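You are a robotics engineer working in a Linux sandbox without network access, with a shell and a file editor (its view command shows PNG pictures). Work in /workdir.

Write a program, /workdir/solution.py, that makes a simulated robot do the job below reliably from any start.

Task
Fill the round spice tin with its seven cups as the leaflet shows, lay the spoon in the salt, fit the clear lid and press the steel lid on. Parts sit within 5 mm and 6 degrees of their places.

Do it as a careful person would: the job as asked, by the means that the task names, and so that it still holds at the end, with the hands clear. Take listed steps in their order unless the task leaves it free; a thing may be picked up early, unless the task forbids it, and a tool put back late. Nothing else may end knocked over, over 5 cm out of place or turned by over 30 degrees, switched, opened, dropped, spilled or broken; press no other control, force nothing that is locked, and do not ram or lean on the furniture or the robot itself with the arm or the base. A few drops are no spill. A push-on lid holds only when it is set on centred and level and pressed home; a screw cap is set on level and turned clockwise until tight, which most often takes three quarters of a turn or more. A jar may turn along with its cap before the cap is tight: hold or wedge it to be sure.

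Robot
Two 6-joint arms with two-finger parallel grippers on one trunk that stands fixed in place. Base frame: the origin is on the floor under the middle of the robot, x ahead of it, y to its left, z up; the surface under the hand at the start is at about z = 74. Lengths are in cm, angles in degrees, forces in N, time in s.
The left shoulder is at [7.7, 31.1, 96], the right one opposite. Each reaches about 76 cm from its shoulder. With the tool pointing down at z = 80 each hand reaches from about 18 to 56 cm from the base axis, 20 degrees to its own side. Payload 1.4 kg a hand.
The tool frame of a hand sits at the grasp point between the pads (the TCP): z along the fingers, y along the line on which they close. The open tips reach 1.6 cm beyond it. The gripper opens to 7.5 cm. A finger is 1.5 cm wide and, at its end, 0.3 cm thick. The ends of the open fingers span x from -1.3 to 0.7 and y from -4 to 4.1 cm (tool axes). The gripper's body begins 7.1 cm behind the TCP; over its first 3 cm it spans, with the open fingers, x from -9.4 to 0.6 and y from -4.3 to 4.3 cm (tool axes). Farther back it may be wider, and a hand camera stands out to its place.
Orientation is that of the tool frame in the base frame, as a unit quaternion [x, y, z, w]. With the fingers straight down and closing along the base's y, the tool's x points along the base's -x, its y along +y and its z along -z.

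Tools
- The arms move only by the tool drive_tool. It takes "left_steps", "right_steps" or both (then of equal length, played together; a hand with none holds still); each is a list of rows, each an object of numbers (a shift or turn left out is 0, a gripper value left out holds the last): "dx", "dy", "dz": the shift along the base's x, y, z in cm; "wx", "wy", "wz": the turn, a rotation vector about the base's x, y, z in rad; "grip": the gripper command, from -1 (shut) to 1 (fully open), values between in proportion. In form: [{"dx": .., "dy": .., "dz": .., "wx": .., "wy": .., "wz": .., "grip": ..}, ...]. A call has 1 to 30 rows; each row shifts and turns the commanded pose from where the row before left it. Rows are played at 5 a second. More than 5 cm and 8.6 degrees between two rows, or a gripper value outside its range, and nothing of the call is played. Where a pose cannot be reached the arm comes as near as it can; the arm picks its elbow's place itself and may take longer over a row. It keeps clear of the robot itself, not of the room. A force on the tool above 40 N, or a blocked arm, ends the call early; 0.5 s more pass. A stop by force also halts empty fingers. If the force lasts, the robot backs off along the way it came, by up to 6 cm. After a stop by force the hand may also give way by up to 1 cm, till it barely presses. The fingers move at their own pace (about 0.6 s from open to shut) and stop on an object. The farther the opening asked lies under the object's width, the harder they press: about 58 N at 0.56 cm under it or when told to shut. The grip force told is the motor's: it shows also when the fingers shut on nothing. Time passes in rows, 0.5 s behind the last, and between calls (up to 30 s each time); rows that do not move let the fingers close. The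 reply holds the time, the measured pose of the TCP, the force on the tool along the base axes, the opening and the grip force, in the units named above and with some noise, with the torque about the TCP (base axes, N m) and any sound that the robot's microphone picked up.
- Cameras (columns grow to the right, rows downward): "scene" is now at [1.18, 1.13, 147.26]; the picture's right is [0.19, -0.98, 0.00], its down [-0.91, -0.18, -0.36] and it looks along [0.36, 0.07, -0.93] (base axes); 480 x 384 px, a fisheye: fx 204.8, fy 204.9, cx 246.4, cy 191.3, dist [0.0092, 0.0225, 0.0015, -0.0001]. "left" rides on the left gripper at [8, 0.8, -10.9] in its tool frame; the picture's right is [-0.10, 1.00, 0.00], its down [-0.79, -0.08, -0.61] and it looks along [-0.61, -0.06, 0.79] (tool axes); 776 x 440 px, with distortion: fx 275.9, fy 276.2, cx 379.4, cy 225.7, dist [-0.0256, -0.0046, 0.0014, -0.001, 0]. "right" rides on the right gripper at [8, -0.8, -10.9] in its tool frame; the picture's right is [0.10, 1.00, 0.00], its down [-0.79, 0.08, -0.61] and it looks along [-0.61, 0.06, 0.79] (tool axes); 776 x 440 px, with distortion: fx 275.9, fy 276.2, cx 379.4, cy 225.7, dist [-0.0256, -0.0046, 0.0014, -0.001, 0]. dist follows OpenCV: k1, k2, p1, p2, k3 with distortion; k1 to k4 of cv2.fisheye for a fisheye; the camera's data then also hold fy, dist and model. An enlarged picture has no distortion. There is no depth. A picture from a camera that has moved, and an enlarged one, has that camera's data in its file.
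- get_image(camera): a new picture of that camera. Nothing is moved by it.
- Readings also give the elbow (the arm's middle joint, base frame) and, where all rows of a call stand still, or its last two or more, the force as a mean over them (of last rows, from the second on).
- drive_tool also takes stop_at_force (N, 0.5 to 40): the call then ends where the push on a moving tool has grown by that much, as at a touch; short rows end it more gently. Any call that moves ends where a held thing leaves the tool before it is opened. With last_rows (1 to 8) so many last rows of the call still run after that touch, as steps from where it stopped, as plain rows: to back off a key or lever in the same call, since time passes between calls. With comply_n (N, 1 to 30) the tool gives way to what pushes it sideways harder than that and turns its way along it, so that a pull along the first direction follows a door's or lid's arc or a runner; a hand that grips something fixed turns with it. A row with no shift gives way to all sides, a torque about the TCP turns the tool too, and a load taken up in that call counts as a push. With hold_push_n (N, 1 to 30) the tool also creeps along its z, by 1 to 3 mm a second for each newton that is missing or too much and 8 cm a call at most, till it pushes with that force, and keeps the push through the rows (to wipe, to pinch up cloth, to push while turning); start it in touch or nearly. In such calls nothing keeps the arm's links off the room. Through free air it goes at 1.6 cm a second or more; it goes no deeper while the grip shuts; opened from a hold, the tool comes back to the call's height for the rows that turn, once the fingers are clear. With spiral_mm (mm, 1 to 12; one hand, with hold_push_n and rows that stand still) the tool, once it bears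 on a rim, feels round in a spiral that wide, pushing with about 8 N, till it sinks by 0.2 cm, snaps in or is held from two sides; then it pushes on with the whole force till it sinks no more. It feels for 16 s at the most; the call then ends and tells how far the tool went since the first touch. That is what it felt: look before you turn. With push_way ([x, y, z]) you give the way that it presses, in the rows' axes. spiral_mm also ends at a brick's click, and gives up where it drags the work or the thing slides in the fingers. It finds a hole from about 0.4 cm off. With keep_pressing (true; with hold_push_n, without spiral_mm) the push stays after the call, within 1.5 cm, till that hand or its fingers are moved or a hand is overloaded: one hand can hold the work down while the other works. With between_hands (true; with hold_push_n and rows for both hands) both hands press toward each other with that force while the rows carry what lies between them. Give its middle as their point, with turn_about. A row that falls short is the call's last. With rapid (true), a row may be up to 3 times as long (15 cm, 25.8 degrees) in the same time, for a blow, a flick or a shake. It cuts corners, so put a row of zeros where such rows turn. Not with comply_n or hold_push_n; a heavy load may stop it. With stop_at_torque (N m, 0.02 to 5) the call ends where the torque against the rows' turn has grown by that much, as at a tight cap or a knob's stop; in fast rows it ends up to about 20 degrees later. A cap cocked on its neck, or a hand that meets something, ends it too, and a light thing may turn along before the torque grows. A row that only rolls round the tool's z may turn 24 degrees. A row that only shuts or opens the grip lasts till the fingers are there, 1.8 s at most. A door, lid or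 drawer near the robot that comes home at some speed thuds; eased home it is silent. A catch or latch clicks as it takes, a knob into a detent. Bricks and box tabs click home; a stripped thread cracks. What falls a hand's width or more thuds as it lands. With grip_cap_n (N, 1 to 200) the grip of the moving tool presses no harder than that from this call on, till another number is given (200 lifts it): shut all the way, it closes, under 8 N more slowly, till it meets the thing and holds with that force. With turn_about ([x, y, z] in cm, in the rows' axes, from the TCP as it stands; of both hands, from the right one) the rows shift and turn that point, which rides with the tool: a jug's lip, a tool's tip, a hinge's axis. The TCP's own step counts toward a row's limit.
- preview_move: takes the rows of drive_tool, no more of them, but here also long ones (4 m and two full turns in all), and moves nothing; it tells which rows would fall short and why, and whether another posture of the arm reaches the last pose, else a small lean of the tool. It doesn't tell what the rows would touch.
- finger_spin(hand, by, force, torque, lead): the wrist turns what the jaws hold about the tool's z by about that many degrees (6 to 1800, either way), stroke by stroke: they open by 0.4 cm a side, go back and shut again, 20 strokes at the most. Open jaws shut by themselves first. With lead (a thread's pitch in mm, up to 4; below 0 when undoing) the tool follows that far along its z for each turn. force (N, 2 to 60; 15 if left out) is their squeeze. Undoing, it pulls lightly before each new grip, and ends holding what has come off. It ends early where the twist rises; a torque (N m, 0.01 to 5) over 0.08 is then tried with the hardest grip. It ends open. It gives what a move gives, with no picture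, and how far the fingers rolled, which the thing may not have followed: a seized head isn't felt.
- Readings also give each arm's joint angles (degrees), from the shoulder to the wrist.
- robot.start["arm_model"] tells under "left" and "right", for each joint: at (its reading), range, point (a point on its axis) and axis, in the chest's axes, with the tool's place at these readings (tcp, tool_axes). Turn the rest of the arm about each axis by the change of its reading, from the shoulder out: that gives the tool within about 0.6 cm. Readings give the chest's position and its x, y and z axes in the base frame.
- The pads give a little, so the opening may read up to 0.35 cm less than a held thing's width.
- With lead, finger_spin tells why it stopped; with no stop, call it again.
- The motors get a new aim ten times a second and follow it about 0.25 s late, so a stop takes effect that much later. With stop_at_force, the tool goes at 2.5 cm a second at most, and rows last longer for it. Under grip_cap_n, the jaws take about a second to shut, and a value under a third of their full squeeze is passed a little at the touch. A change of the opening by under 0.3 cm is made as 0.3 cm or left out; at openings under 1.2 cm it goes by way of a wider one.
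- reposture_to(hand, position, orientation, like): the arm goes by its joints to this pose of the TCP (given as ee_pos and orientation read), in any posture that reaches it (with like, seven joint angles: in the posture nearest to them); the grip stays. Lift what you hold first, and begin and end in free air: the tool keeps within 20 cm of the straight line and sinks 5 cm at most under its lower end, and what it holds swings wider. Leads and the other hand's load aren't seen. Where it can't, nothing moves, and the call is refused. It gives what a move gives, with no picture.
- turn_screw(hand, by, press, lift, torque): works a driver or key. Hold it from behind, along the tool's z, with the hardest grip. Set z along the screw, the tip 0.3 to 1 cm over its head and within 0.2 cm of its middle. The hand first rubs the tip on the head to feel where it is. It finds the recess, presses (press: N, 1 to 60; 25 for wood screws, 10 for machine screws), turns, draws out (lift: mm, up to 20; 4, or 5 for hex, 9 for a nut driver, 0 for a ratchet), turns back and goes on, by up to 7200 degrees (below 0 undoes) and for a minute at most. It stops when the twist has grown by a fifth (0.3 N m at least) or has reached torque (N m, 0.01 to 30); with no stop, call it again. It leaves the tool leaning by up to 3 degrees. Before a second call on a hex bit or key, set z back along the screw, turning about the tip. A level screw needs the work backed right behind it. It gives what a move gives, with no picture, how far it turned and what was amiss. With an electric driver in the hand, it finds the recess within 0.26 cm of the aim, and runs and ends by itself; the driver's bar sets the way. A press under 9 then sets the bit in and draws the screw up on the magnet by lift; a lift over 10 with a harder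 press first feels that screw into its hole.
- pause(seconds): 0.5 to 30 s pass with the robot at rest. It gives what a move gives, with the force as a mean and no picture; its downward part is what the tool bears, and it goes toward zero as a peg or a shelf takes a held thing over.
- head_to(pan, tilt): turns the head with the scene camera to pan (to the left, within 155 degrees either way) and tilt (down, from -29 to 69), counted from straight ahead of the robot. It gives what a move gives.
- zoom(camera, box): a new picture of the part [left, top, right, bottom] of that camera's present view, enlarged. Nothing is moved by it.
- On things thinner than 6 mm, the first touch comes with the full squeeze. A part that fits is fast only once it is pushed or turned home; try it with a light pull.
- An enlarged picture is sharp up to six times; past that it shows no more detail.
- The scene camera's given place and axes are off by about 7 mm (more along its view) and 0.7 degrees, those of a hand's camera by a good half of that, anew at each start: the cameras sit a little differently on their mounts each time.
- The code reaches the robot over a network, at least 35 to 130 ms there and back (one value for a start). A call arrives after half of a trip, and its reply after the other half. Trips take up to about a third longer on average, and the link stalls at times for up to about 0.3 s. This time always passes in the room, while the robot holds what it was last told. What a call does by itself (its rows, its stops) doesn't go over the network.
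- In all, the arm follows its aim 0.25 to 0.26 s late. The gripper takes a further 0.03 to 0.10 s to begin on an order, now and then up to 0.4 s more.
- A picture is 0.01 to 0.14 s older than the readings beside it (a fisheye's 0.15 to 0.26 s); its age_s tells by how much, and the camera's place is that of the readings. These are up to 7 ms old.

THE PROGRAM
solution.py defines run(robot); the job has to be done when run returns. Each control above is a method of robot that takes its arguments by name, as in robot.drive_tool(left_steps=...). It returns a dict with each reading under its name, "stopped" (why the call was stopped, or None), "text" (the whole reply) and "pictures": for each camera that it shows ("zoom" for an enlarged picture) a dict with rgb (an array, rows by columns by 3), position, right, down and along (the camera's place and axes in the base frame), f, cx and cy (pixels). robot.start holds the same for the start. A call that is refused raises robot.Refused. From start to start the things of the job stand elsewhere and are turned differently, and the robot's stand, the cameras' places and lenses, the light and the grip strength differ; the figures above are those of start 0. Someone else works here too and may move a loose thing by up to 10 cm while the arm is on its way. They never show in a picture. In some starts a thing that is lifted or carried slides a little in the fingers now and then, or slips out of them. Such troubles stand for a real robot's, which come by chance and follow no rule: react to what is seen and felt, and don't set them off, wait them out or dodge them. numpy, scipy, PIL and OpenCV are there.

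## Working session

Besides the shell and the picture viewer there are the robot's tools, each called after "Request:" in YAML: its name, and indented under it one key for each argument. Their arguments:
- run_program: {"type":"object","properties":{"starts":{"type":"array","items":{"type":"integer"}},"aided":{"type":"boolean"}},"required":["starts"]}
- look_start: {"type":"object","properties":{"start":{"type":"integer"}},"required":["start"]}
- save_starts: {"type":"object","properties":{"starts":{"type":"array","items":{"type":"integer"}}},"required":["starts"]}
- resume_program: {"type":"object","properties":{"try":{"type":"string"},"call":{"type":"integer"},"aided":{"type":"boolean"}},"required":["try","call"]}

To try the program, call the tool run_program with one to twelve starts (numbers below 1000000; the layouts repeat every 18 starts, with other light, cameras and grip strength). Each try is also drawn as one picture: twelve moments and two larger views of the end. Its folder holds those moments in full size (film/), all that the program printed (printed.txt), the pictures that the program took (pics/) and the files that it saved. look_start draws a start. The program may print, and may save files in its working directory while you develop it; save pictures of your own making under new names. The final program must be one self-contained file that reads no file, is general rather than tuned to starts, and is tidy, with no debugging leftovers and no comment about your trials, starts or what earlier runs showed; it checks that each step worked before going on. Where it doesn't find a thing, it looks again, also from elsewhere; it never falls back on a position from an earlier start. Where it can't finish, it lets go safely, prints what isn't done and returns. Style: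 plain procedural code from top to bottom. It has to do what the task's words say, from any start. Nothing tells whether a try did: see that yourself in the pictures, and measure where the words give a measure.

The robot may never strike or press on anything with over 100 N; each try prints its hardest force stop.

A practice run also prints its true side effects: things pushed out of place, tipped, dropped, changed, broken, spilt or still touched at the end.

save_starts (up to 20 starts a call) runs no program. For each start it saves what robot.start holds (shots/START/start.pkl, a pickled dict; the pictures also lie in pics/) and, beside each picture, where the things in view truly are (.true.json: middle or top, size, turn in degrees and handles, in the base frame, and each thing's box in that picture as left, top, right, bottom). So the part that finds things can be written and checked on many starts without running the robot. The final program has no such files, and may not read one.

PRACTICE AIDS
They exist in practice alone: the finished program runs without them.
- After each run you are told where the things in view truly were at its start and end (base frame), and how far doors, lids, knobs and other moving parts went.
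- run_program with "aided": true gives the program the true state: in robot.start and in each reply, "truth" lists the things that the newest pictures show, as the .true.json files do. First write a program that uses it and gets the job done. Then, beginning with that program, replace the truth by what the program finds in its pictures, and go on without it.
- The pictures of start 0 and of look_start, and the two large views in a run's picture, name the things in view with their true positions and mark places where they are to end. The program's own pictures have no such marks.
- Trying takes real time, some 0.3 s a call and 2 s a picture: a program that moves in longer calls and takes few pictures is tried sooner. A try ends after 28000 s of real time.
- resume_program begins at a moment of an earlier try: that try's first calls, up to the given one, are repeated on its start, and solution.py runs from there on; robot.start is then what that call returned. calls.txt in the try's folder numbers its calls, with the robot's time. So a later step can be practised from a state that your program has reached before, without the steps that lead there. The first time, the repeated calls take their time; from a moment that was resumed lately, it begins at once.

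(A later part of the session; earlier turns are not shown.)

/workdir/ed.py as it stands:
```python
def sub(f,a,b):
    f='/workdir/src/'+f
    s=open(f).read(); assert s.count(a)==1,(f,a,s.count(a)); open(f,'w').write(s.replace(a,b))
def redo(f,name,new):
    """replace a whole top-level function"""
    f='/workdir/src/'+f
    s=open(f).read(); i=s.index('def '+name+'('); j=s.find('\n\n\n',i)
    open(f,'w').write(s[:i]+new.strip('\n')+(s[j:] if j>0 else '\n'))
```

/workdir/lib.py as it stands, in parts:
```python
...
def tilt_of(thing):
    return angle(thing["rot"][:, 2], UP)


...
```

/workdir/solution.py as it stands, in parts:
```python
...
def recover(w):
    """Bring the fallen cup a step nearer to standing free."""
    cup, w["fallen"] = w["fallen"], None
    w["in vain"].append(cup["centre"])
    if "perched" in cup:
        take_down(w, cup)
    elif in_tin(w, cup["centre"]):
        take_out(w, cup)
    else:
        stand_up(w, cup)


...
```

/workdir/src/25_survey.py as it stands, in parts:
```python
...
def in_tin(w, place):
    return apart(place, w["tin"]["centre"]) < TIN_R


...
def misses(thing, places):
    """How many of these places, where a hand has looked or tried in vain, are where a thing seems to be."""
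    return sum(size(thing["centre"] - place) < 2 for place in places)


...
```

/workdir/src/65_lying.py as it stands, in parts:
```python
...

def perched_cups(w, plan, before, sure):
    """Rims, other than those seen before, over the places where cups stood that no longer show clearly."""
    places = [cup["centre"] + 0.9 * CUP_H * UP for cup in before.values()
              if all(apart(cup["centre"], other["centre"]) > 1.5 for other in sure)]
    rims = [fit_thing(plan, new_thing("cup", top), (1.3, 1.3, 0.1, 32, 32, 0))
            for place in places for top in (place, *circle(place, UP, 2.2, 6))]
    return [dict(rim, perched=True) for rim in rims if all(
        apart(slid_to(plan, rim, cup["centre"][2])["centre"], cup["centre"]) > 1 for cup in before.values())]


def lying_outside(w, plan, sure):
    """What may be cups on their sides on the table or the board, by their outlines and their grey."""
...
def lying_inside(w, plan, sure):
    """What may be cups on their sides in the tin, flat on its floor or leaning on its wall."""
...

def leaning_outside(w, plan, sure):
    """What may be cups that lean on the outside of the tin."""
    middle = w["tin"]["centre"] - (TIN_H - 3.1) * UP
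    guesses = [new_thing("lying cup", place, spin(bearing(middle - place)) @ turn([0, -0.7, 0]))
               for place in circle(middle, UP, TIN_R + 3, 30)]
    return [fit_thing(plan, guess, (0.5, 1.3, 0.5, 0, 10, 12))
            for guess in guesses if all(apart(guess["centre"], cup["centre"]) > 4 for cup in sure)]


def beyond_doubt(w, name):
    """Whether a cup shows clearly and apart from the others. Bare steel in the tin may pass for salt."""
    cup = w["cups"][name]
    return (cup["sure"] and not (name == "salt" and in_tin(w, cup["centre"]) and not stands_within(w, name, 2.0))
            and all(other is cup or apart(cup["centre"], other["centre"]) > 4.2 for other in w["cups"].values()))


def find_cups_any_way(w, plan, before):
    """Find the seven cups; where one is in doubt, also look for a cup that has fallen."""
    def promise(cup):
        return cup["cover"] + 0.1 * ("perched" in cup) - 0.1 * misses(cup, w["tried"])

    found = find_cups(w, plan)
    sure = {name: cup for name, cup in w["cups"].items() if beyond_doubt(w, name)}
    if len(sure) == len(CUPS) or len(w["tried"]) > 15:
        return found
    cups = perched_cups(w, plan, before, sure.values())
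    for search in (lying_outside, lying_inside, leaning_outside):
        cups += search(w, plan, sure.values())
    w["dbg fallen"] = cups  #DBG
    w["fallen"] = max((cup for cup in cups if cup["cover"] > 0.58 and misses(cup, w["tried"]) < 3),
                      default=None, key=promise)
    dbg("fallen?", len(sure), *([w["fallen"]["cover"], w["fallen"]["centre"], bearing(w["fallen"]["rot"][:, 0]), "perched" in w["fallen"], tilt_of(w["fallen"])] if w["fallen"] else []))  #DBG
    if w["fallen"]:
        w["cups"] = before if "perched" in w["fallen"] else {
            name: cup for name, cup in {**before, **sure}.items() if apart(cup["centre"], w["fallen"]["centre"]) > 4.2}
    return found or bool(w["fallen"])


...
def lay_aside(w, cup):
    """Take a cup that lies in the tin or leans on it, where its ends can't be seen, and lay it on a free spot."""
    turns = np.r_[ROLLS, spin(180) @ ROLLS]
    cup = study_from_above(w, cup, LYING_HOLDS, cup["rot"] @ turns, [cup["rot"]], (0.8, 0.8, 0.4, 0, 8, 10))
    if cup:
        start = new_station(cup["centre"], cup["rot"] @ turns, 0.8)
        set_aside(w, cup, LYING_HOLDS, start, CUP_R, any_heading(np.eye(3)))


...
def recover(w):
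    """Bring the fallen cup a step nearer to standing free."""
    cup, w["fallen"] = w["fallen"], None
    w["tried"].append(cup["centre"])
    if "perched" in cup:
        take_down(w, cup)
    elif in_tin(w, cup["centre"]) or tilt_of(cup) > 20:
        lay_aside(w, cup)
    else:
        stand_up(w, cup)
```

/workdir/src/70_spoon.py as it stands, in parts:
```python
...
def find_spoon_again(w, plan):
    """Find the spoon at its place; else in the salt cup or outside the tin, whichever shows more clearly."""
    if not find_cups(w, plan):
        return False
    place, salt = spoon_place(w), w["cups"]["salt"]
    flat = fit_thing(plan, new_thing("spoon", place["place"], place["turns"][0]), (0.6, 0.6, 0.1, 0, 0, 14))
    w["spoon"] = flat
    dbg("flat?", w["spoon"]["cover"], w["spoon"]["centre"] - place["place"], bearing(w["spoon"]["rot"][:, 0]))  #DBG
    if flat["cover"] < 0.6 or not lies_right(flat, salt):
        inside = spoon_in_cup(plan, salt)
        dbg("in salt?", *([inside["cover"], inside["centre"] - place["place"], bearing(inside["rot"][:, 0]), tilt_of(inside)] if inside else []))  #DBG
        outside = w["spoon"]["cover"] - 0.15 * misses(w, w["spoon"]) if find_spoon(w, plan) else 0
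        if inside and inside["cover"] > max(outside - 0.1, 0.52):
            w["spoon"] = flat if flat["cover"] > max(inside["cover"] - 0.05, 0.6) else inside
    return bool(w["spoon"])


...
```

```bash
cd /workdir && cp -r src old/src_v21_leaning && python3 - <<'E'
from ed import *
sub('70_spoon.py','misses(w, w["spoon"])','misses(w["spoon"], w["in vain"])')
import re
s=open('src/65_lying.py').read()
a=s.index('def leaning_outside'); b=s.index('def beyond_doubt')
s=s[:a]+s[b:]
s=s.replace('''    cups = perched_cups(w, plan, before, sure.values())
    for search in (lying_outside, lying_inside, leaning_outside):
        cups += search(w, plan, sure.values())
''','''    cups = perched_cups(w, plan, before, sure.values())
    cups += lying_outside(w, plan, sure.values()) + lying_inside(w, plan, sure.values())
''')
s=s.replace('elif in_tin(w, cup["centre"]) or tilt_of(cup) > 20:','elif in_tin(w, cup["centre"]):')
s=s.replace('Take a cup that lies in the tin or leans on it, where its ends can\'t be seen, and lay it on a free spot.','Take a cup that lies in the tin, where its ends can\'t be seen, and lay it on a free spot.')
open('src/65_lying.py','w').write(s)
E
grep -n "look_into_tin" src/*.py; sed -n '/def look_into_tin/,/^def /p' src/*.py; cat src/60_cups.py; cat src/25_survey.py
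```

```text
src/50_handle.py:50:def look_into_tin(w, arm, rot):
src/50_handle.py:86:    if not (look_into_tin(w, arm, rot) if inside else travel(w, arm, pos + 7 * UP, rot)):
src/50_handle.py:146:    if not (look_into_tin(w, arm, pose_over(arm, station, 0)[1]) and sight_held(w, arm)):
src/65_lying.py:115:    if not (look_into_tin(w, arm, rot) if by_tin else travel(w, arm, pos + 7 * UP, rot)):
def look_into_tin(w, arm, rot):
    """Bring the hand over the tin, where its camera sees the whole rim, and find the tin."""
    if not travel(w, arm, w["tin"]["centre"] - rot[:, 2] * 7.5 / -rot[2, 2], rot):
        return False
    if not locate(w, arm, dict(tin_and_cups(w, arm), least=0.44), 3.5, 8):
        return False
    arm["offsets"].append(arm["offset"])
    return True


def lies_inside(w, thing):


# ---------------------------------------------------------------- the cups

CUP_HOLDS = [new_hold("cup", hand, 2 * CUP_R, pitch, grip_point(pitch, inset, 0.9))
             for hand in HANDS for pitch in range(0, 65, 5) for inset in (0.25, 0.6, 0.95)]
SLIDE_HOLDS = [new_hold("cup", hand, SPREAD, pitch, grip_point(pitch, 0.8 - pitch / 57, 0.7))
               for hand in HANDS for pitch in range(10, 60, 5)]


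def place_of(w, name):
    """Where the middle of a cup's rim belongs."""
    middle = w["tin"]["centre"] - (TIN_H - TIN_FLOOR - CUP_H) * UP
    return middle + RING_R * heading(RING[name]) if name in RING else middle


def roomiest_near(w, place):
    """The place, shifted a little away from a cup that stands too near it."""
    options = place + np.array([[x, y, 0] for x in np.linspace(-0.2, 0.2, 21) for y in np.linspace(-0.2, 0.2, 21)])
    gaps = [TIN_R - TIN_WALL - CUP_R - np.linalg.norm(level(options - w["tin"]["centre"]), axis=1)]
    gaps += [np.linalg.norm(level(options - cup["centre"]), axis=1) - 2 * CUP_R for cup in w["cups"].values()]
    return options[np.argmax(np.minimum(np.min(gaps, 0), 0.25) - 0.5 * np.linalg.norm(options - place, axis=1))]


def cup_station(w, centre, rot=np.eye(3)):
    return new_station(centre, any_heading(rot), 0.45 if in_tin(w, centre) else OPEN - 2 * CUP_R)


def move_cup(w, name):
    """Take a cup to its place, or to a spot from which another grip can take it there."""
    cup = w["cups"].pop(name)
    place, stops = roomiest_near(w, place_of(w, name)), free_stops(w, CUP_R, CUP_H, 2)
    end = dict(cup_station(w, place + 0.3 * UP), place=place)
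    if rate(w, CUP_HOLDS, end)["room"].max() < 0.18:
        end["centre"] = place + 1.1 * UP
    move = plan_move(w, CUP_HOLDS, cup_station(w, cup["centre"], cup["rot"]), end, stops)
    show_move(w, name + " cup", move)  #DBG
    w["cups"][name] = cup
    taken = take(w, move, cup, 20)
    del w["cups"][name]
    if taken:
        deliver(w, move, stops, set_in_tin, ((7.4, 0.15), (4.7, 0.1), (1.7, 0.1)))
    else:
        let_go(w, w[move["hold"]["hand"]], move["start"])


def slide_cup(w, name):
    """Slide a cup in the tin the last few millimetres, with the fingertips spread just inside its rim
    and, if the spoon lies in it, to either side of that."""
    cup, turns = w["cups"].pop(name), any_heading(np.eye(3))
    if w["spoon"] and apart(w["spoon"]["centre"], cup["centre"]) < CUP_R:
        turns = turns[np.abs(turns[:, :, 0] @ w["spoon"]["rot"][:, 0]) > 0.92]
    start = rate(w, SLIDE_HOLDS, new_station(cup["centre"], turns, 0))
    move = best_move(SLIDE_HOLDS, dict(start, spare=-1.0), dict(start, centre=place_of(w, name)))
    show_move(w, name + " cup", move)  #DBG
    arm, w["cups"][name] = w[move["hold"]["hand"]], cup
    w["slides"][name] += 1
    reached = reach_for(w, move, cup)
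    del w["cups"][name]
    if reached:
        free = dict(arm)
        set_gap(w, arm, SPREAD)
        truth(w)  #DBG
        settle(w, arm, move["end"], 0, 0.06, lambda height: locate_nearby(w, arm, tin_and_cups(w, arm)))
        slacken(w, arm, free)
        p0 = arm["pos"]  #DBG
        set_gap(w, arm, SPREAD - 1.0)
        dbg("   jump", arm["pos"] - p0)  #DBG
        rise(w, arm, 1.0)
        set_gap(w, arm, SPREAD - 2.5)
    let_go(w, arm, start)


def stands_within(w, name, distance):
    cup = w["cups"][name]
    return tilt_of(cup) < 6 and apart(cup["centre"], place_of(w, name)) < distance


def first_astray(w):
    """The first cup that isn't in its place. The more often one was slid, the less closely it must stand."""
    dbg("SURVEY", w["tin"]["centre"], "%.2f" % w["tin"]["cover"], *["%s %s %.2f" % (n[:3], (c["centre"] - place_of(w, n))[:2], c.get("cover", 0)) for n, c in w["cups"].items() if in_tin(w, c["centre"])])  #DBG
    limits = {name: min(0.28 + 0.04 * count, 0.45) for name, count in w["slides"].items()}
    return next((name for name in CUPS if not stands_within(w, name, limits[name])), None)


def fill_tin(w):
    """Put the cups in, in the leaflet's order, looking over all of them after each move."""
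    moves = dict.fromkeys(CUPS, 0)
    survey(w, lambda w, plan: find_cups_any_way(w, plan, {}) and find_spoon(w, plan))
    while w["fallen"] or len(w["cups"]) == len(CUPS):
        if w["fallen"]:
            recover(w)
        else:
            name = first_astray(w)
            if not name or moves[name] == 12:
                return not name
            moves[name] += 1
            if stands_within(w, name, 2.0):
                slide_cup(w, name)
            else:
                move_cup(w, name)
        survey(w, find_cups_any_way, w["cups"])
    return False


# ---------------------------------------------------------------- the head camera

def scene_view(w, points):
    head = w["lens"]["scene"]
    picture = zoom_on(w, "scene", head["position"], camera_axes(head), points)
    view = new_view(picture, picture["position"] - w["head_error"], camera_axes(picture))
    keep(view)  #DBG
    return view


def plan_view(eye, views):
    """The whole table, as a camera at the head's place would show it looking straight down."""
    x, y = np.mgrid[SURVEY_X[1]:SURVEY_X[0]:-0.09, SURVEY_Y[1]:SURVEY_Y[0]:-0.09]
    points, rgb = np.stack([x, y, 0 * x + 77], -1), np.zeros(x.shape + (3,), np.uint8)
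    inmost = np.full(x.shape, -1e9)
    for view in views:
        px = project(view, points)
        inside = np.minimum(px, np.array(view["rgb"].shape[1::-1]) - px).min(-1)
        rgb[inside > inmost] = sample(view["rgb"], px)[inside > inmost]
        inmost = np.maximum(inside, inmost)
    picture = {"rgb": rgb, "f": (eye[2] - 77) / 0.09,
               "cx": (SURVEY_Y[1] - eye[1]) / 0.09, "cy": (SURVEY_X[1] - eye[0]) / 0.09}
    return new_view(picture, eye, -np.eye(3)[[1, 0, 2]])


def at_height(view, px, z):
    """The point at this height that a pixel shows."""
    ray = np.r_[(px - view["middle"]) / view["f"], 1] @ view["axes"]
    return view["eye"] + ray * (z - view["eye"][2]) / ray[2]


def peaks(score, count, spacing):
    """The pixels where a map is highest, one from each hill."""
    score, found = score.copy(), []
    for _ in range(count):
        found.append(np.unravel_index(score.argmax(), score.shape)[::-1])
        cv2.circle(score, [int(v) for v in found[-1]], spacing, -9, -1)
    return np.array(found)


def likely_places(plan, kind, z, count, yaws=(0,)):
    """Where in the plan view a thing's outline, in one of these headings, meets most edges."""
    maps, middle, scores = widened(edge_maps(plan), 3), np.array([45, 10, z]), []
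    maps = maps - 0.5 * np.array([cv2.blur(m, (21, 21)) for m in maps])
    pad = np.pad(maps, ((0, 0), (130, 130), (130, 130)))
    for yaw in yaws:
        outline = outline_of(new_thing(kind, middle, spin(yaw)))
        points, _, across = edges_of(plan, outline[::max(len(outline) // 40, 1)] * [[1], [1], [0]])
        spots = np.round((project(plan, points) - project(plan, middle)) / 2).astype(int) + 130
        scores.append(sum(pad[way, v:v + maps.shape[1], u:u + maps.shape[2]]
                          for way, (u, v) in zip(way_of(across), spots)))
    return [new_thing(kind, at_height(plan, 2 * np.array([u, v]), z), spin(yaws[np.argmax([s[v, u] for s in scores])]))
            for u, v in peaks(np.max(scores, 0), count, 18)]


def slid_to(view, thing, z):
    """The thing, moved along the line of sight to this height."""
    return dict(thing, centre=at_height(view, project(view, thing["centre"]), z))


def tone_round(view, thing, radii):
    return tone_at(view, np.concatenate([circle(thing["centre"], thing["rot"][:, 2], r, 24) for r in radii]))


def on_wood(view, thing, radii):
    return tone_round(view, thing, radii)[1] < WOOD


def best_fit(view, guesses, limits, least, hidden=None):
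    best = max((fit_thing(view, guess, limits, hidden) for guess in guesses), key=lambda t: t["cover"], default=None)
    return best if best and best["cover"] > least else None


def apart(a, b):
    return size(level(a - b))


def in_tin(w, place):
    return apart(place, w["tin"]["centre"]) < TIN_R


def beyond_board(w, places):
    """How far places lie outside the board's edge; below 0 they are on it."""
    return np.abs((places - w["board"]["centre"]) @ w["board"]["rot"][:, :2]).max(-1) - BOARD_HALF


def near_work(w, place):
    """Whether a place is near enough to the board or the tin for a dropped thing to lie there."""
    return beyond_board(w, place) < 14 or apart(place, w["tin"]["centre"]) < 24


def ground_at(w, place):
    return TABLE_Z + BOARD_H * (beyond_board(w, place) < 0)


def bare_spots(w, plan):
    """Spots on the board, and on the table from its near corner to the tin, that show bare wood."""
    board, steps = w["board"], np.linspace(-1, 1, 5) * (BOARD_HALF - 4.5)
    tin_y = (w["tin"]["centre"] - board["centre"]) @ board["rot"][:, 1]
    spots = [[x, y, 0] for x in steps for y in steps]
    spots += [[1 - BOARD_HALF, y * np.sign(tin_y), -BOARD_H] for y in np.arange(BOARD_HALF + 5, abs(tin_y) + 5, 4)]
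    spots = board["centre"] + spots @ board["rot"].T
    woods = [sample(plan["tones"], project(plan, circle(spot, UP, 3.6, 24))[None])[0, :, 1] < WOOD for spot in spots]
    return [spot for spot, wood in zip(spots, woods) if wood.mean() > 0.8]


def balance_light(plan, place):
    """Take the strength and the colour of the light out of the plan view, going by the table round a place."""
    points = np.array([circle(place, UP, radius, 40) for radius in range(12, 19)])
    table = np.median(sample(plan["rgb"], project(plan, points)), (0, 1))
    plan["tones"] = tones(plan["rgb"] * TABLE_RGB / np.maximum(table, 1))


def find_tin(w, plan):
    """Find the tin and the board; the tin's known height also tells how high the camera is."""
    guesses = [guess for guess in likely_places(plan, "tin", TABLE_Z + TIN_H, 3)
               if "tin" not in w or apart(guess["centre"], w["tin"]["centre"]) < 13]
    tin = best_fit(plan, guesses, (1, 1, 2.5, 0, 0, 0), 0.45)
    if not tin:
        return False
    w["head_error"] = (tin["centre"][2] - TABLE_Z - TIN_H) * UP
    plan["eye"] = plan["eye"] - w["head_error"]
    w["tin"] = dict(tin, centre=tin["centre"] - w["head_error"])
    balance_light(plan, w["tin"]["centre"] - TIN_H * UP)
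    guesses = [guess for guess in likely_places(plan, "board", TABLE_Z + BOARD_H, 3, range(-45, 45, 3))
               if on_wood(plan, guess, (4, 8, 12))]
    board = best_fit(plan, guesses[:1], (1, 1, 1, 0, 0, 3), 0.3)
    if board:
        w["board"] = slid_to(plan, board, TABLE_Z + BOARD_H)
        w["spots"] = bare_spots(w, plan)
    return bool(board)


def behind_wall(w, points, eye):
    """Which points in the tin its wall hides from a camera."""
    top = w["tin"]["centre"]
    passing = eye + (points - eye) * (top[2] - eye[2]) / (points[:, 2:] - eye[2])
    return np.linalg.norm(passing - top, axis=1) > TIN_R - 0.3


def rim_in_sight(w, thing, eye):
    """As much of the rim of a thing in the tin as shows over the tin's wall."""
    rim = outline_of(thing)
    return rim[~behind_wall(w, rim[:, 0], eye)]


def fit_in_tin(w, view, thing, reach, depth):
    """A thing that lies level in the tin, as the part of its rim that is in sight shows it."""
    rim = moved(rim_in_sight(w, thing, view["eye"]), np.eye(3), -thing["centre"])
    return dict(fit_thing(view, dict(thing, outline=rim), (reach, reach, depth, 0, 0, 0)), outline=thing["outline"])


def standing(w, plan, cup):
    """A cup that was roughly found, set upright on its ground unless the picture shows that it leans."""
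    if not in_tin(w, cup["centre"]):
        if tilt_of(cup) > 7:
            return slid_to(plan, cup, TABLE_Z + BOARD_H / 2 + CUP_H)
        return slid_to(plan, new_thing("cup", cup["centre"]), ground_at(w, cup["centre"]) + CUP_H)
    upright = slid_to(plan, new_thing("cup", cup["centre"]), TABLE_Z + TIN_FLOOR + CUP_H)
    seen = fit_in_tin(w, plan, upright, 0.8, 0)
    dbg("   standing", "%.2f %.2f %.0f" % (cup["cover"], seen["cover"], tilt_of(cup)), seen["centre"] - w["tin"]["centre"])  #DBG
    if tilt_of(cup) > 7 and seen["cover"] < cup["cover"] - 0.2:
        return slid_to(plan, cup, upright["centre"][2] + 1)
    return seen


def misses(thing, places):
    """How many of these places, where a hand has looked or tried in vain, are where a thing seems to be."""
    return sum(size(thing["centre"] - place) < 2 for place in places)


def find_cups(w, plan):
    """Find the seven cups by their rims and tell them apart by the colours of their spices."""
    cups = [fit_thing(plan, guess, (0.7, 0.7, 1.2, 22, 22, 0)) for guess in likely_places(plan, "cup", 78.4, 16)
            if in_tin(w, guess["centre"]) or on_wood(plan, guess, (3.5, 4.2))]
    seen = np.array([tone_round(plan, cup, (0.6, 1.2, 1.7)) for cup in cups]).reshape(-1, 3)
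    doubt, cast = np.array([max(0.6 - cup["cover"], 0) for cup in cups]), ZERO
    for _ in range(3):
        errors = seen - np.array([SPICE_TONES[name] for name in CUPS])[:, None]
        costs = np.linalg.norm((errors - cast) * [0.4, 1, 1.5], axis=-1) + doubt + 0.02 * np.arange(len(cups))
        names, chosen = linear_sum_assignment(costs + [0.1 * misses(cup, w["in vain"]) for cup in cups])
        cast = np.median(errors[names, chosen], 0)
    dbg("cups", costs[names, chosen], chosen, np.array([cups[k]["cover"] for k in chosen]), cast)  #DBG
    sure = costs + doubt + [misses(cup, w["in vain"]) for cup in cups] < 0.35
    w["cups"] = {CUPS[name]: dict(standing(w, plan, cups[k]), sure=sure[name, k])
                 for name, k in zip(names, chosen) if costs[name, k] < 0.65}
    return len(w["cups"]) == len(CUPS)


def grey_patches(view, place, radius, count):
    """Points at the height of a place where the picture has grey patches of about this radius."""
    scale = radius * view["f"] / ((place - view["eye"]) @ view["axes"][2])
    blue = cv2.GaussianBlur(view["tones"][..., 1], (0, 0), 0.25 * scale)
    patches = cv2.morphologyEx(blue, cv2.MORPH_TOPHAT, np.ones((int(2.6 * scale) | 1,) * 2, np.uint8))
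    patches = cv2.GaussianBlur(patches, (0, 0), 0.35 * scale)
    return [at_height(view, px, place[2]) for px in peaks(patches, count, int(1.5 * scale))]


def fit_spoon(view, bowls, yaws, depth):
    """The spoon with its bowl at one of these places, by its outline and by the grey within its bowl."""
    guesses = [new_thing("spoon", bowl, spin(yaw) @ turn([roll, 0, 0]))
               for bowl in bowls for yaw in yaws for roll in (-0.7, 0, 0.7)]
    spoons = [fit_thing(view, guess, (0.6, 0.6, depth, 24, 18, 18)) for guess in guesses]
    for spoon in spoons:
        out = heading(np.linspace(45, 315, 24)) @ spoon["rot"].T
        inside, outside = sample(view["tones"], project(view, spoon["centre"] + [0.8 * out, 1.35 * out]))[..., 1]
        spoon["cover"] = 0.7 * spoon["cover"] + 0.3 * np.clip((inside - outside) / 0.3, 0, 1).mean()
    best = max(spoons, key=lambda spoon: spoon["cover"], default=None)
    return best if best and best["cover"] > 0.55 else None


def find_spoon(w, plan):
    """Find the spoon on the board or on the table round the board and the tin."""
    tin = w["tin"]["centre"]
    bowls = [bowl for bowl in grey_patches(plan, w["board"]["centre"] + 0.5 * UP, 1, 90)
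             if min(apart(bowl, tin), apart(at_height(plan, project(plan, bowl), tin[2]), tin)) > TIN_R + 0.8
             and near_work(w, bowl) and on_wood(plan, new_thing("spoon", bowl), (1.8, 2.4))
             and all(apart(bowl, cup["centre"]) > CUP_R + 2 for cup in w["cups"].values())]
    spoons = filter(None, (fit_spoon(plan, [bowl], range(0, 360, 30), 0.1) for bowl in bowls[:3]))
    w["spoon"] = max(spoons, default=None, key=lambda spoon: spoon["cover"] - 0.15 * misses(spoon, w["in vain"]))
    return bool(w["spoon"])


def find_lid(w, plan, kind):
    """Find a lid that lies outside the tin."""
    guesses = [guess for guess in likely_places(plan, kind, TABLE_Z + 0.5 + LIDS[kind]["top"], 4)
               if apart(guess["centre"], w["tin"]["centre"]) > 2 * TIN_R - 2]
    guesses = [guess for guess in guesses if has_knob(plan, guess, kind)]
    w[kind] = best_fit(plan, guesses, (1, 1, 1.5, 4, 4, 0), 0.5)
    return bool(w[kind])


def has_knob(view, lid, kind):
    knob = dict(lid, centre=lid["centre"] + 0.6 * LIDS[kind]["knob"] * UP)
    return tone_round(view, knob, (0.3, 0.6))[0] < tone_round(view, knob, (2.5, 3.5))[0] - 0.2


def survey(w, find=None, *what):
    """Picture the whole table and find the tin and what is asked for; if need be, with the head turned."""
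    for hand in HANDS:
        park(w, w[hand])
    for pan, tilt in HEAD_POSES:
        if w["head"] != (pan, tilt):
            w["robot"].head_to(pan=pan, tilt=tilt)
            w["robot"].pause(seconds=0.5)
            w["head"], w["lens"]["scene"] = (pan, tilt), w["robot"].get_image(camera="scene")["pictures"]["scene"]
        w["head_error"] = ZERO
        tiles = [scene_view(w, np.array([[x + a, y + b, 77.0] for a in (-1, 18, 37) for b in (-1, 18, 37)]))
                 for x in range(*SURVEY_X, 36) for y in range(*SURVEY_Y, 36)]
        del VIEWS[-8:]  #DBG
        plan = plan_view(tiles[0]["eye"], tiles)
        keep(plan)  #DBG
        if find_tin(w, plan) and (not find or find(w, plan, *what)):
            return True
        dbg("SURVEY FAILED")  #DBG
    return False
```

```bash
cd /workdir && cat x17.py; cat lg2.sh; cat build.py
```

```text
real_play_rows, real_survey = play_rows, survey
H = {"drops": 0, "fresh": False}


def play_rows(w, arm, rows, **options):
    rng = H["rng"]
    if arm["loaded"] and holding(arm) and len(rows) > 5 and not options and arm["hold"]["least_held"] == 0.7 and H["drops"] < H["max"]:
        pos, rot = pose_of(arm); over = []
        for k, r in enumerate(rows[:-1]):
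            pos = pos + [r.get(a, 0) for a in ("dx", "dy", "dz")]; rot = turn([r.get(a, 0) for a in ("wx", "wy", "wz")]) @ rot
            c = pos + rot @ arm["hold"]["centre"]
            on_cup = any(apart(c, cup["centre"]) < 4.5 for cup in w["cups"].values())
            if on_cup or apart(c, w["tin"]["centre"]) < TIN_R + 1.5:
                over += [k] * (4 if on_cup else 1)
        if over and rng.random() < 0.6:
            k = int(rng.choice(over)) + 1
            rows = [dict(r) for r in rows[:k + 2]]
            rows[min(k, len(rows) - 1)]["grip"] = 0.9
            H["drops"] += 1; H["fresh"] = True
            real_play_rows(w, arm, rows + [STILL] * (2 if len(rows) < 28 else 0))
            dbg("DROPPED", w.get("now"), held_thing(arm)["centre"])
            return False
    return real_play_rows(w, arm, rows, **options)


def survey(w, find=None, *what):
    n = len(VIEWS)
    ok = real_survey(w, find, *what)
    T = {t["name"]: t for t in w["robot"].get_image(camera="scene").get("truth", [])}
    for v in VIEWS[n:]:
        v["T"], v["fresh"], v["now"] = T, H["fresh"], w.get("now")
    tin = np.array(T["round spice tin"]["centre"]) if "round spice tin" in T else ZERO
    for name, t in T.items():
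        if name.endswith(" cup") and (t["tilt"] > 3 or t["centre"][2] > 77 or H["fresh"] and name == w.get("now")):
            dbg("TRUE", "fresh" * H["fresh"], name, t["centre"], "tilt", t["tilt"], "from tin %.1f" % apart(np.array(t["centre"]), tin), ok)
    H["fresh"] = False
    return ok


def run(robot):
    w = new_world(robot)
    H["rng"], H["max"] = np.random.default_rng(int(abs(w["left"]["pos"][1]) * 100)), 3
    try: print(fill_tin(w), H["drops"])
    except SystemExit: print("all recovered")
    clear_hands(w)


real_move_cup = move_cup
def move_cup(w, name):
    if H["drops"] >= H["max"]:
        raise SystemExit
    real_move_cup(w, name)
for f in runs/$1*/log.txt; do echo $f; grep -E "DROPPED|TRUE|STOPPED|fallen\?|study|Error|HELD UP|NOT SEEN|FALLB" $f | grep -vE "TRUE.* tilt (9|1[0-9]|20) from tin [1-9][0-9]" | cut -c1-130 | awk '!s[$3 $4 $5 $6 $7]++' | head -${2:-24}; done; date
import sys,glob,re
final='--final' in sys.argv
extra=[a for a in sys.argv[1:] if a.endswith('.py')]
s=''.join(open(f).read() for f in sorted(glob.glob('src/*.py')))
if final:
    s='\n'.join(l for l in s.split('\n') if '#DBG' not in l)
else:
    s+=''.join('\n\n'+open(f).read() for f in extra)
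    s=s.replace('def run(robot):','def real_run(robot):')+'\n\n'+open('src/05_dbg.txt').read()
open('lib.py' if '--lib' in sys.argv else 'solution.py','w').write(s)
```

```bash
cd /workdir && cp -r src old/src_v22 && python3 build.py --final && awk 'length>120' solution.py && python3 -c "import solution" && cat > undef.py <<'E'
import ast,builtins,sys
t=ast.parse(open('solution.py').read())
names=set(dir(builtins)); 
for n in ast.walk(t):
    if isinstance(n,(ast.FunctionDef,)): names.add(n.name)
    if isinstance(n,ast.Name) and isinstance(n.ctx,ast.Store): names.add(n.id)
    if isinstance(n,ast.arg): names.add(n.arg)
    if isinstance(n,ast.alias): names.add((n.asname or n.name).split('.')[0])
    if isinstance(n,ast.ExceptHandler) and n.name: names.add(n.name)
loads={n.id for n in ast.walk(t) if isinstance(n,ast.Name) and isinstance(n.ctx,ast.Load)}
print('undefined',loads-names)
top=[n.name for n in t.body if isinstance(n,ast.FunctionDef)]+[x.id for n in t.body if isinstance(n,ast.Assign) for tt in n.targets for x in ast.walk(tt) if isinstance(x,ast.Name)]
print('unused',[n for n in top if n not in loads])
# arity
fs={n.name:n for n in t.body if isinstance(n,ast.FunctionDef)}
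for n in ast.walk(t):
    if isinstance(n,ast.Call) and isinstance(n.func,ast.Name) and n.func.id in fs and not any(isinstance(a,ast.Starred) for a in n.args):
        f=fs[n.func.id].args; k=len(n.args)+len([w for w in n.keywords if w.arg in [a.arg for a in f.args]])
        if k<len(f.args)-len(f.defaults) or (k>len(f.args) and not f.vararg): print('arity',n.func.id,n.lineno)
# unused locals / params
for f in fs.values():
    st={n.id for n in ast.walk(f) if isinstance(n,ast.Name) and isinstance(n.ctx,ast.Store)}|{a.arg for a in f.args.args}
    ld={n.id for n in ast.walk(f) if isinstance(n,ast.Name) and isinstance(n.ctx,ast.Load)}
    u=st-ld-{'_'}
    if u: print('unused local',f.name,u)
    # names local to other functions only
    glob=set(top)|set(dir(builtins))|{(a.asname or a.name).split('.')[0] for n in t.body if isinstance(n,(ast.Import,ast.ImportFrom)) for a in n.names}
    inner={n.arg for n in ast.walk(f) if isinstance(n,ast.arg)}|{n.name for n in ast.walk(f) if isinstance(n,(ast.FunctionDef,ast.ExceptHandler)) and n.name}
    m=ld-st-glob-inner
    if m: print('undefined in',f.name,m)
E
python3 undef.py; wc -l solution.py; python3 build.py x17.py
```

```text
undefined set()
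unused ['run']
unused local perched_cups {'w'}
1918 solution.py
```

```bash
cd /workdir && python3 - <<'E'
from ed import *
sub('65_lying.py','def perched_cups(w, plan, before, sure):','def perched_cups(plan, before, sure):')
sub('65_lying.py','perched_cups(w, plan, before, sure.values())','perched_cups(plan, before, sure.values())')
E
python3 build.py --final && python3 undef.py; python3 build.py x17.py; rm -rf old/src_v22; cp -r src old/src_v22
```

```text
undefined set()
unused ['run']
```

Request:
run_program:
  starts: [0,1,2,3,4,5]
  aided: true

```text
start 0: the program ran to its end; ended at 775 s after 527 calls; force stops 0; side effects: none; picture: runs/087_start0/film.png
truly, at the start (base frame, cm): round spice tin middle [43.5, -12.0, 77.4], turned -90.0 degrees; salt cup middle [27.2, 22.9, 76.8], turned -97.0 degrees; turmeric cup middle [37.8, 16.3, 76.8], turned 177.0 degrees; chilli cup middle [59.4, 26.2, 76.0], turned -12.0 degrees; fennel cup middle [49.0, 7.5, 76.8], turned -90.0 degrees; mustard cup middle [27.6, 31.8, 76.5], turned 11.0 degrees; coriander cup middle [49.8, 27.8, 76.8], turned -106.0 degrees; cumin cup middle [51.0, 17.7, 76.8], turned 158.0 degrees; little spice spoon middle [27.7, 3.9, 75.2], turned 149.0 degrees; clear inner lid middle [34.7, -56.6, 75.5], turned 24.0 degrees; spice tin lid middle [46.3, -33.1, 76.1], turned 89.0 degrees; square beech board middle [40.0, 16.5, 74.4], turned -90.0 degrees; grey drying mat middle [41.4, -41.5, 74.2], turned -91.0 degrees; spice tin leaflet middle [72.5, -15.3, 87.3], turned -88.0 degrees
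truly, at the end (base frame, cm): round spice tin middle [43.5, -12.0, 77.4], turned -90.0 degrees; salt cup middle [43.5, -12.0, 76.3], turned -131.0 degrees; turmeric cup middle [37.8, 16.3, 76.8], turned 177.0 degrees; chilli cup middle [59.4, 26.2, 76.0], turned -12.0 degrees; fennel cup middle [27.9, -10.6, 76.0], turned 170.0 degrees; mustard cup middle [27.6, 31.8, 76.5], turned 11.0 degrees; coriander cup middle [49.8, 27.8, 76.8], turned -106.0 degrees; cumin cup middle [51.0, 17.7, 76.8], turned 158.0 degrees; little spice spoon middle [27.7, 3.9, 75.2], turned 149.0 degrees; clear inner lid middle [34.7, -56.6, 75.5], turned 24.0 degrees; spice tin lid middle [46.3, -33.1, 76.1], turned 89.0 degrees; grey drying mat middle [41.4, -41.5, 74.2], turned -91.0 degrees
all recovered

start 1: the program ran to its end; ended at 469 s after 311 calls; force stops 0; side effects: none; picture: runs/087_start1/film.png
truly, at the start (base frame, cm): round spice tin middle [49.1, -12.8, 77.4], turned -84.0 degrees; salt cup middle [34.3, 18.3, 76.5], turned -48.0 degrees; turmeric cup middle [47.7, 31.9, 76.5], turned 2.0 degrees; chilli cup middle [66.3, 16.6, 76.4], turned -93.0 degrees; fennel cup middle [59.0, 7.5, 76.8], turned -90.0 degrees; mustard cup middle [57.6, 28.3, 76.8], turned -30.0 degrees; coriander cup middle [50.7, 19.7, 76.8], turned 88.0 degrees; cumin cup middle [59.0, 16.5, 76.8], turned -90.0 degrees; little spice spoon middle [40.2, 5.7, 75.2], turned -105.0 degrees; clear inner lid middle [47.0, -58.9, 75.5], turned -140.0 degrees; spice tin lid middle [53.8, -33.9, 76.1], turned -179.0 degrees; square beech board middle [50.0, 16.5, 74.4], turned -90.0 degrees; grey drying mat middle [52.9, -44.2, 74.2], turned -92.0 degrees
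truly, at the end (base frame, cm): round spice tin middle [49.1, -12.9, 77.4], turned -84.0 degrees; salt cup middle [49.2, -12.9, 76.3], turned 145.0 degrees; turmeric cup middle [47.7, 31.9, 76.5], turned 2.0 degrees; chilli cup middle [66.3, 16.6, 76.4], turned -93.0 degrees; fennel cup middle [36.6, -3.1, 76.0], turned 160.0 degrees; mustard cup middle [57.6, 28.3, 76.8], turned -30.0 degrees; coriander cup middle [50.7, 19.7, 76.8], turned 88.0 degrees; cumin cup middle [59.0, 16.5, 76.8], turned -90.0 degrees; little spice spoon middle [40.2, 5.7, 75.2], turned -105.0 degrees; clear inner lid middle [47.0, -58.9, 75.5], turned -140.0 degrees; spice tin lid middle [53.8, -33.9, 76.1], turned -179.0 degrees
all recovered

start 2: the program ran to its end; ended at 745 s after 565 calls; force stops 0; side effects: none; picture: runs/087_start2/film.png
truly, at the start (base frame, cm): round spice tin middle [53.5, -2.0, 77.4], turned -90.0 degrees; salt cup middle [50.0, 17.5, 76.8], turned -90.0 degrees; turmeric cup middle [41.0, 26.5, 76.8], turned -90.0 degrees; chilli cup middle [59.0, 35.5, 76.8], turned -90.0 degrees; fennel cup middle [59.0, 17.5, 76.8], turned -90.0 degrees; mustard cup middle [52.9, 43.3, 76.0], turned -12.0 degrees; coriander cup middle [41.3, 40.3, 76.8], turned -9.0 degrees; cumin cup middle [63.4, 27.3, 76.8], turned -18.0 degrees; little spice spoon middle [39.7, 12.4, 75.0], turned 157.0 degrees; clear inner lid middle [39.8, -49.3, 75.5], turned 8.0 degrees; spice tin lid middle [54.7, -24.9, 76.1], turned 91.0 degrees; grey drying mat middle [50.1, -33.4, 74.2], turned -89.0 degrees; square beech board middle [50.0, 26.5, 74.4], turned -90.0 degrees
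truly, at the end (base frame, cm): round spice tin middle [53.5, -2.0, 77.4], turned -90.0 degrees; salt cup middle [53.7, -1.9, 76.3], turned -112.0 degrees; turmeric cup middle [41.0, 26.5, 76.8], turned -90.0 degrees; chilli cup middle [55.2, 17.1, 76.8], turned -82.0 degrees; fennel cup middle [50.6, 2.8, 76.3], turned -134.0 degrees; mustard cup middle [52.9, 43.3, 76.0], turned -12.0 degrees; coriander cup middle [41.3, 40.3, 76.8], turned -9.0 degrees; cumin cup middle [63.4, 27.3, 76.8], turned -18.0 degrees; little spice spoon middle [39.7, 12.4, 75.0], turned 157.0 degrees; clear inner lid middle [39.8, -49.3, 75.5], turned 8.0 degrees; spice tin lid middle [54.7, -24.9, 76.1], turned 91.0 degrees
all recovered

start 3: the program ran to its end; ended at 538 s after 362 calls; force stops 0; side effects: none; picture: runs/087_start3/film.png
truly, at the start (base frame, cm): round spice tin middle [43.5, -2.0, 77.4], turned -90.0 degrees; salt cup middle [40.0, 17.5, 76.8], turned -90.0 degrees; turmeric cup middle [29.5, 27.7, 76.8], turned 2.0 degrees; chilli cup middle [58.4, 36.9, 76.0], turned -141.0 degrees; fennel cup middle [49.0, 17.5, 76.8], turned -90.0 degrees; mustard cup middle [37.0, 41.7, 76.5], turned 172.0 degrees; coriander cup middle [27.6, 42.9, 76.4], turned -69.0 degrees; cumin cup middle [58.4, 24.2, 76.0], turned 138.0 degrees; little spice spoon middle [34.4, 17.5, 75.2], turned -90.0 degrees; clear inner lid middle [37.0, -45.9, 75.5], turned 67.0 degrees; spice tin lid middle [42.9, -24.3, 76.1], turned 86.0 degrees; grey drying mat middle [37.6, -32.5, 74.2], turned -94.0 degrees; square beech board middle [40.0, 26.5, 74.4], turned -90.0 degrees
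truly, at the end (base frame, cm): round spice tin middle [43.5, -2.0, 77.4], turned -90.0 degrees; salt cup middle [43.5, -1.9, 76.3], turned -106.0 degrees; turmeric cup middle [29.5, 27.7, 76.8], turned 2.0 degrees; chilli cup middle [59.5, 25.0, 76.0], turned 171.0 degrees; fennel cup middle [40.6, 2.9, 76.3], turned -135.0 degrees; mustard cup middle [37.0, 41.7, 76.5], turned 172.0 degrees; coriander cup middle [27.6, 42.9, 76.4], turned -69.0 degrees; cumin cup middle [65.0, 23.9, 76.0], turned 122.0 degrees; little spice spoon middle [34.4, 17.5, 75.2], turned -90.0 degrees; clear inner lid middle [37.0, -45.9, 75.5], turned 67.0 degrees; spice tin lid middle [42.9, -24.3, 76.1], turned 86.0 degrees; grey drying mat middle [37.6, -32.5, 74.2], turned -94.0 degrees; square beech board middle [40.0, 26.5, 74.4], turned -90.0 degrees
all recovered

start 4: the program ran to its end; ended at 716 s after 542 calls; force stops 0; side effects: none; picture: runs/087_start4/film.png
truly, at the start (base frame, cm): round spice tin middle [43.5, -7.0, 77.4], turned -90.0 degrees; salt cup middle [25.2, 21.7, 76.6], turned 74.0 degrees; turmeric cup middle [49.9, 37.2, 76.5], turned -21.0 degrees; chilli cup middle [56.2, 28.6, 76.4], turned -114.0 degrees; fennel cup middle [49.0, 12.5, 76.8], turned -90.0 degrees; mustard cup middle [30.2, 32.1, 76.8], turned -147.0 degrees; coriander cup middle [38.8, 21.2, 76.8], turned 44.0 degrees; cumin cup middle [57.4, 14.9, 76.0], turned -79.0 degrees; little spice spoon middle [30.2, 6.4, 75.0], turned -117.0 degrees; clear inner lid middle [30.8, -51.6, 75.5], turned 17.0 degrees; spice tin lid middle [44.8, -28.9, 76.1], turned 94.0 degrees; grey drying mat middle [40.7, -37.8, 74.2], turned -86.0 degrees; square beech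 board middle [40.0, 21.5, 74.4], turned -90.0 degrees
truly, at the end (base frame, cm): round spice tin middle [43.5, -7.0, 77.4], turned -90.0 degrees; salt cup middle [43.4, -6.9, 76.3], turned -43.0 degrees; turmeric cup middle [49.9, 37.2, 76.5], turned -21.0 degrees; chilli cup middle [26.6, -9.1, 76.0], turned -63.0 degrees; fennel cup middle [40.6, -2.2, 76.3], turned 155.0 degrees; mustard cup middle [30.2, 32.1, 76.8], turned -147.0 degrees; coriander cup middle [38.8, 21.2, 76.8], turned 44.0 degrees; cumin cup middle [57.4, 14.9, 76.0], turned -79.0 degrees; little spice spoon middle [30.2, 5.4, 74.4], turned -123.0 degrees; clear inner lid middle [30.8, -51.6, 75.5], turned 17.0 degrees; spice tin lid middle [44.8, -28.9, 76.1], turned 94.0 degrees; grey drying mat middle [40.7, -37.8, 74.2], turned -86.0 degrees
all recovered

start 5: the program ran to its end; ended at 784 s after 545 calls; force stops 0; side effects: none; picture: runs/087_start5/film.png
truly, at the start (base frame, cm): round spice tin middle [51.3, -13.3, 77.4], turned -85.0 degrees; salt cup middle [39.3, 0.8, 76.5], turned 168.0 degrees; turmeric cup middle [38.3, 19.4, 76.8], turned 0.0 degrees; chilli cup middle [65.1, 26.8, 76.6], turned -36.0 degrees; fennel cup middle [59.0, 7.5, 76.8], turned -90.0 degrees; mustard cup middle [39.8, 29.1, 76.8], turned 52.0 degrees; coriander cup middle [49.7, 20.9, 76.8], turned 39.0 degrees; cumin cup middle [66.2, 16.0, 76.4], turned 127.0 degrees; little spice spoon middle [50.5, 9.7, 75.2], turned -30.0 degrees; clear inner lid middle [52.4, -57.7, 75.5], turned -178.0 degrees; spice tin lid middle [57.1, -37.8, 76.1], turned 81.0 degrees; grey drying mat middle [51.0, -45.4, 74.2], turned -99.0 degrees; square beech board middle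 [50.0, 16.5, 74.4], turned -90.0 degrees
truly, at the end (base frame, cm): round spice tin middle [51.3, -13.2, 77.4], turned -85.0 degrees; salt cup middle [51.5, -13.4, 76.3], turned 145.0 degrees; turmeric cup middle [38.3, 19.4, 76.8], turned 0.0 degrees; chilli cup middle [65.1, 26.8, 76.6], turned -36.0 degrees; fennel cup middle [38.1, -10.7, 76.0], turned 16.0 degrees; mustard cup middle [39.8, 29.1, 76.8], turned 52.0 degrees; coriander cup middle [49.7, 20.9, 76.8], turned 39.0 degrees; cumin cup middle [66.2, 16.0, 76.4], turned 127.0 degrees; little spice spoon middle [50.5, 9.7, 75.2], turned -30.0 degrees; clear inner lid middle [52.4, -57.7, 75.5], turned -178.0 degrees; spice tin lid middle [57.1, -37.8, 76.1], turned 81.0 degrees; grey drying mat middle [51.0, -45.4, 74.2], turned -99.0 degrees
all recovered
```

```bash
cd /workdir && bash lg2.sh 087 14; python3 build.py --final && python3 undef.py && awk 'length>120' solution.py; grep -nE "dbg|truth|trial|pickle|open\(|cheat|VIEWS" solution.py; cp solution.py old/final_v8.py; md5sum solution.py
```

```text
runs/087_start0/log.txt
  66.1 v7   DROPPED salt cup [42.03 -9.23 87.87]
  79.9 v8   fallen? 6 0.58 [42.27 -5.97 77.04] 147.16 False 0.00
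  79.9 v8   TRUE fresh salt cup [42.2, -6.5, 76.3] tilt 0 from tin 5.7 True
  79.9 v8   study above no room -0.59
  79.9 v9   fallen? 6 0.61 [41.66 -6.05 76.98] 14.97 False 0.00
  79.9 v9   study above no room -0.47
  79.9 v10  fallen? 6 0.60 [41.64 -6.06 77.04] 14.51 False 0.00
  79.9 v10  study above no room -0.49
  79.9 v11  fallen? 6
 267.0 v32  DROPPED fennel cup [ 45.98 -15.21  88.84]
 278.6 v33  fallen? 5 0.68 [ 46.53 -17.86  77.03] 108.88 False 0.00
 278.6 v33  TRUE fresh fennel cup [46.0, -17.5, 77.0] tilt 87 from tin 6.0 True
 306.3 v35  study above right 0.60 0.71 [ 46.43 -17.95  76.96] [-0.02  0.07  1.  ] 109.79
 373.9 v44  fallen? 6 0.79535514 [ 28.03 -15.04  76.7 ] 83.19 False 0.00
runs/087_start1/log.txt
  66.7 v6   DROPPED salt cup [47.61 -7.78 88.58]
  79.0 v7   TRUE fresh salt cup [45.8, -1.2, 76.0] tilt 0 from tin 12.2 True
 116.8 v12  DROPPED salt cup [ 48.24 -10.29  88.3 ]
 129.0 v13  fallen? 6 0.62 [46.27 -7.48 77.03] 21.66 False 0.00
 129.0 v13  TRUE fresh salt cup [47.5, -8.0, 76.3] tilt 0 from tin 5.2 True
 129.0 v13  study above no room -0.86
 129.0 v14  fallen? 6 0.59 [46.63 -7.23 77.01] 119.06 False 0.00
 171.7 v16  study above right 0.60
 181.7 v17  fallen? 6 0.60 [46.67 -7.19 77.  ] 115.38 False 0.00
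 216.6 v20  fallen? 6
 368.9 v45  DROPPED fennel cup [39.65 -6.25 87.25]
 381.6 v46  fallen? 6 0.7307016 [42.08 -0.48 76.7 ] 106.20 False 0.00
 381.6 v46  TRUE fresh fennel cup [41.9, -0.4, 76.7] tilt 87 from tin 14.4 True
 405.5 v47  study left 0.60 0.88 0.53
runs/087_start2/log.txt
 466.9 v70  DROPPED chilli cup [50.99 -5.39 87.61]
 479.6 v71  TRUE fresh chilli cup [49.6, -6.2, 76.3] tilt 0 from tin 5.7 True
 594.4 v83  DROPPED chilli cup [49.31 -3.04 88.15]
 607.2 v84  TRUE fresh chilli cup [41.3, 0.8, 76.0] tilt 0 from tin 12.5 True
 648.5 v90  DROPPED chilli cup [57.31  3.29 88.38]
 662.5 v91  fallen? 6 0.70 [55.38 -0.12 81.85] 0.01 True 1.12
 662.5 v91  TRUE fresh chilli cup [54.2, -0.1, 80.3] tilt 0 from tin 2.0 True
 685.3 v93  study above left 0.60 1.00 [55.11 -0.1  82.28] [-0.  0.  1.] -0.00
runs/087_start3/log.txt
  65.9 v6   DROPPED salt cup [41.46 -0.76 87.75]
  79.0 v7   fallen? 6
  79.0 v7   TRUE fresh salt cup [41.8, -0.9, 76.3] tilt 0 from tin 2.0 True
 297.2 v43  DROPPED chilli cup [56.37 19.19 86.61]
 309.0 v44  fallen? 5 0.73269045 [59.3  24.52 76.7 ] 102.35 False 0.00
 309.0 v44  TRUE fresh chilli cup [58.3, 24.5, 79.7] tilt 49 from tin 30.4 True
 330.1 v45  study left 0.60 0.46 0.76
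 339.8 v46  fallen? 5 0.69936717 [61.3  25.17 76.7 ] 95.17 False 0.00
 339.8 v46  TRUE  chilli cup [60.2, 24.3, 79.7] tilt 48 from tin 31.2 True
 360.7 v47  study left 0.60 0.41 0.71
 370.6 v48  fallen? 5 0.7721317 [64.28 24.99 76.7 ] 91.58 False 0.00
 370.6 v48  TRUE  chilli cup [62.5, 23.9, 79.8] tilt 37 from tin 32.1 True
 392.5 v49  study left 0.60 0.47 0.74
 403.1 v50  fallen? 5 0.65 [38.09 -1.68 77.04] 86.45 False 0.00
runs/087_start4/log.txt
  71.9 v9   DROPPED salt cup [42.85 -6.02 89.15]
  84.4 v10  TRUE fresh salt cup [41.6, -7.4, 76.3] tilt 0 from tin 1.9 True
 189.8 v25  DROPPED fennel cup [41.27 -4.42 88.14]
 202.9 v26  fallen? 6 0.87 [42.47 -0.23 76.97] 90.31 False 0.00
 202.9 v26  TRUE fresh fennel cup [43.1, -1.1, 77.0] tilt 87 from tin 5.9 True
 226.1 v28  study above left 0.23 0.76 [43.   -0.25 76.49] [ 0.   -0.15  0.99] 90.31
 292.9 v36  fallen? 6 0.8658033 [44.05 13.33 77.5 ] -22.10 False 0.00
 292.9 v36  TRUE  fennel cup [44.8, 12.3, 77.5] tilt 87 from tin 19.3 True
 315.3 v37  study left 0.60 0.72 0.45
 562.3 v77  DROPPED chilli cup [38.21 -7.28 88.76]
 576.1 v78  fallen? 6 0.71 [43.13 -7.46 81.89] -0.33 True 22.93
 576.1 v78  TRUE fresh chilli cup [43.7, -7.4, 80.2] tilt 23 from tin 0.4 True
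 596.8 v80  study above right 0.60 0.78 [43.03 -7.46 82.07] [-0.03 -0.4   0.92] -0.46
runs/087_start5/log.txt
 211.0 v29  DROPPED fennel cup [ 51.6  -15.24  88.11]
 222.5 v30  fallen? 6 0.66 [ 50.21 -18.18  77.03] 80.14 False 0.00
 222.5 v30  TRUE fresh fennel cup [50.1, -19.3, 76.9] tilt 89 from tin 6.1 True
 243.8 v32  study above right 0.37 0.67 [ 50.66 -18.09  76.65] [0.   0.02 1.  ] 81.13
 311.4 v41  fallen? 6 0.7972739 [36.97 -9.55 76.7 ] 109.07 False 0.00
 311.4 v41  TRUE  fennel cup [36.7, -10.6, 76.7] tilt 87 from tin 14.8 True
 336.4 v42  study left 0.60 0.78 0.53
 452.1 v55  DROPPED fennel cup [ 51.84 -13.71  88.1 ]
 463.6 v56  fallen? 4 0.86 [46.16 -9.74 76.94] 158.83 False 0.00
 463.6 v56  TRUE fresh fennel cup [45.8, -11.0, 77.0] tilt 87 from tin 5.9 True
 487.8 v58  study above right 0.60 0.75 [46.08 -9.77 76.62] [ 0.15 -0.05  0.99] 162.57
 548.8 v65  fallen? 6 0.73067427 [37.43 -8.82 76.7 ] -2.91 False 0.00
 548.8 v65  TRUE  fennel cup [37.1, -10.3, 76.7] tilt 87 from tin 14.5 True
 572.6 v66  study left 0.60 0.84 0.53
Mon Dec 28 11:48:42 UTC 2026
undefined set()
unused ['run']
d3217ca49eaf3ac5f36dfb015b0cc2da  solution.py
```

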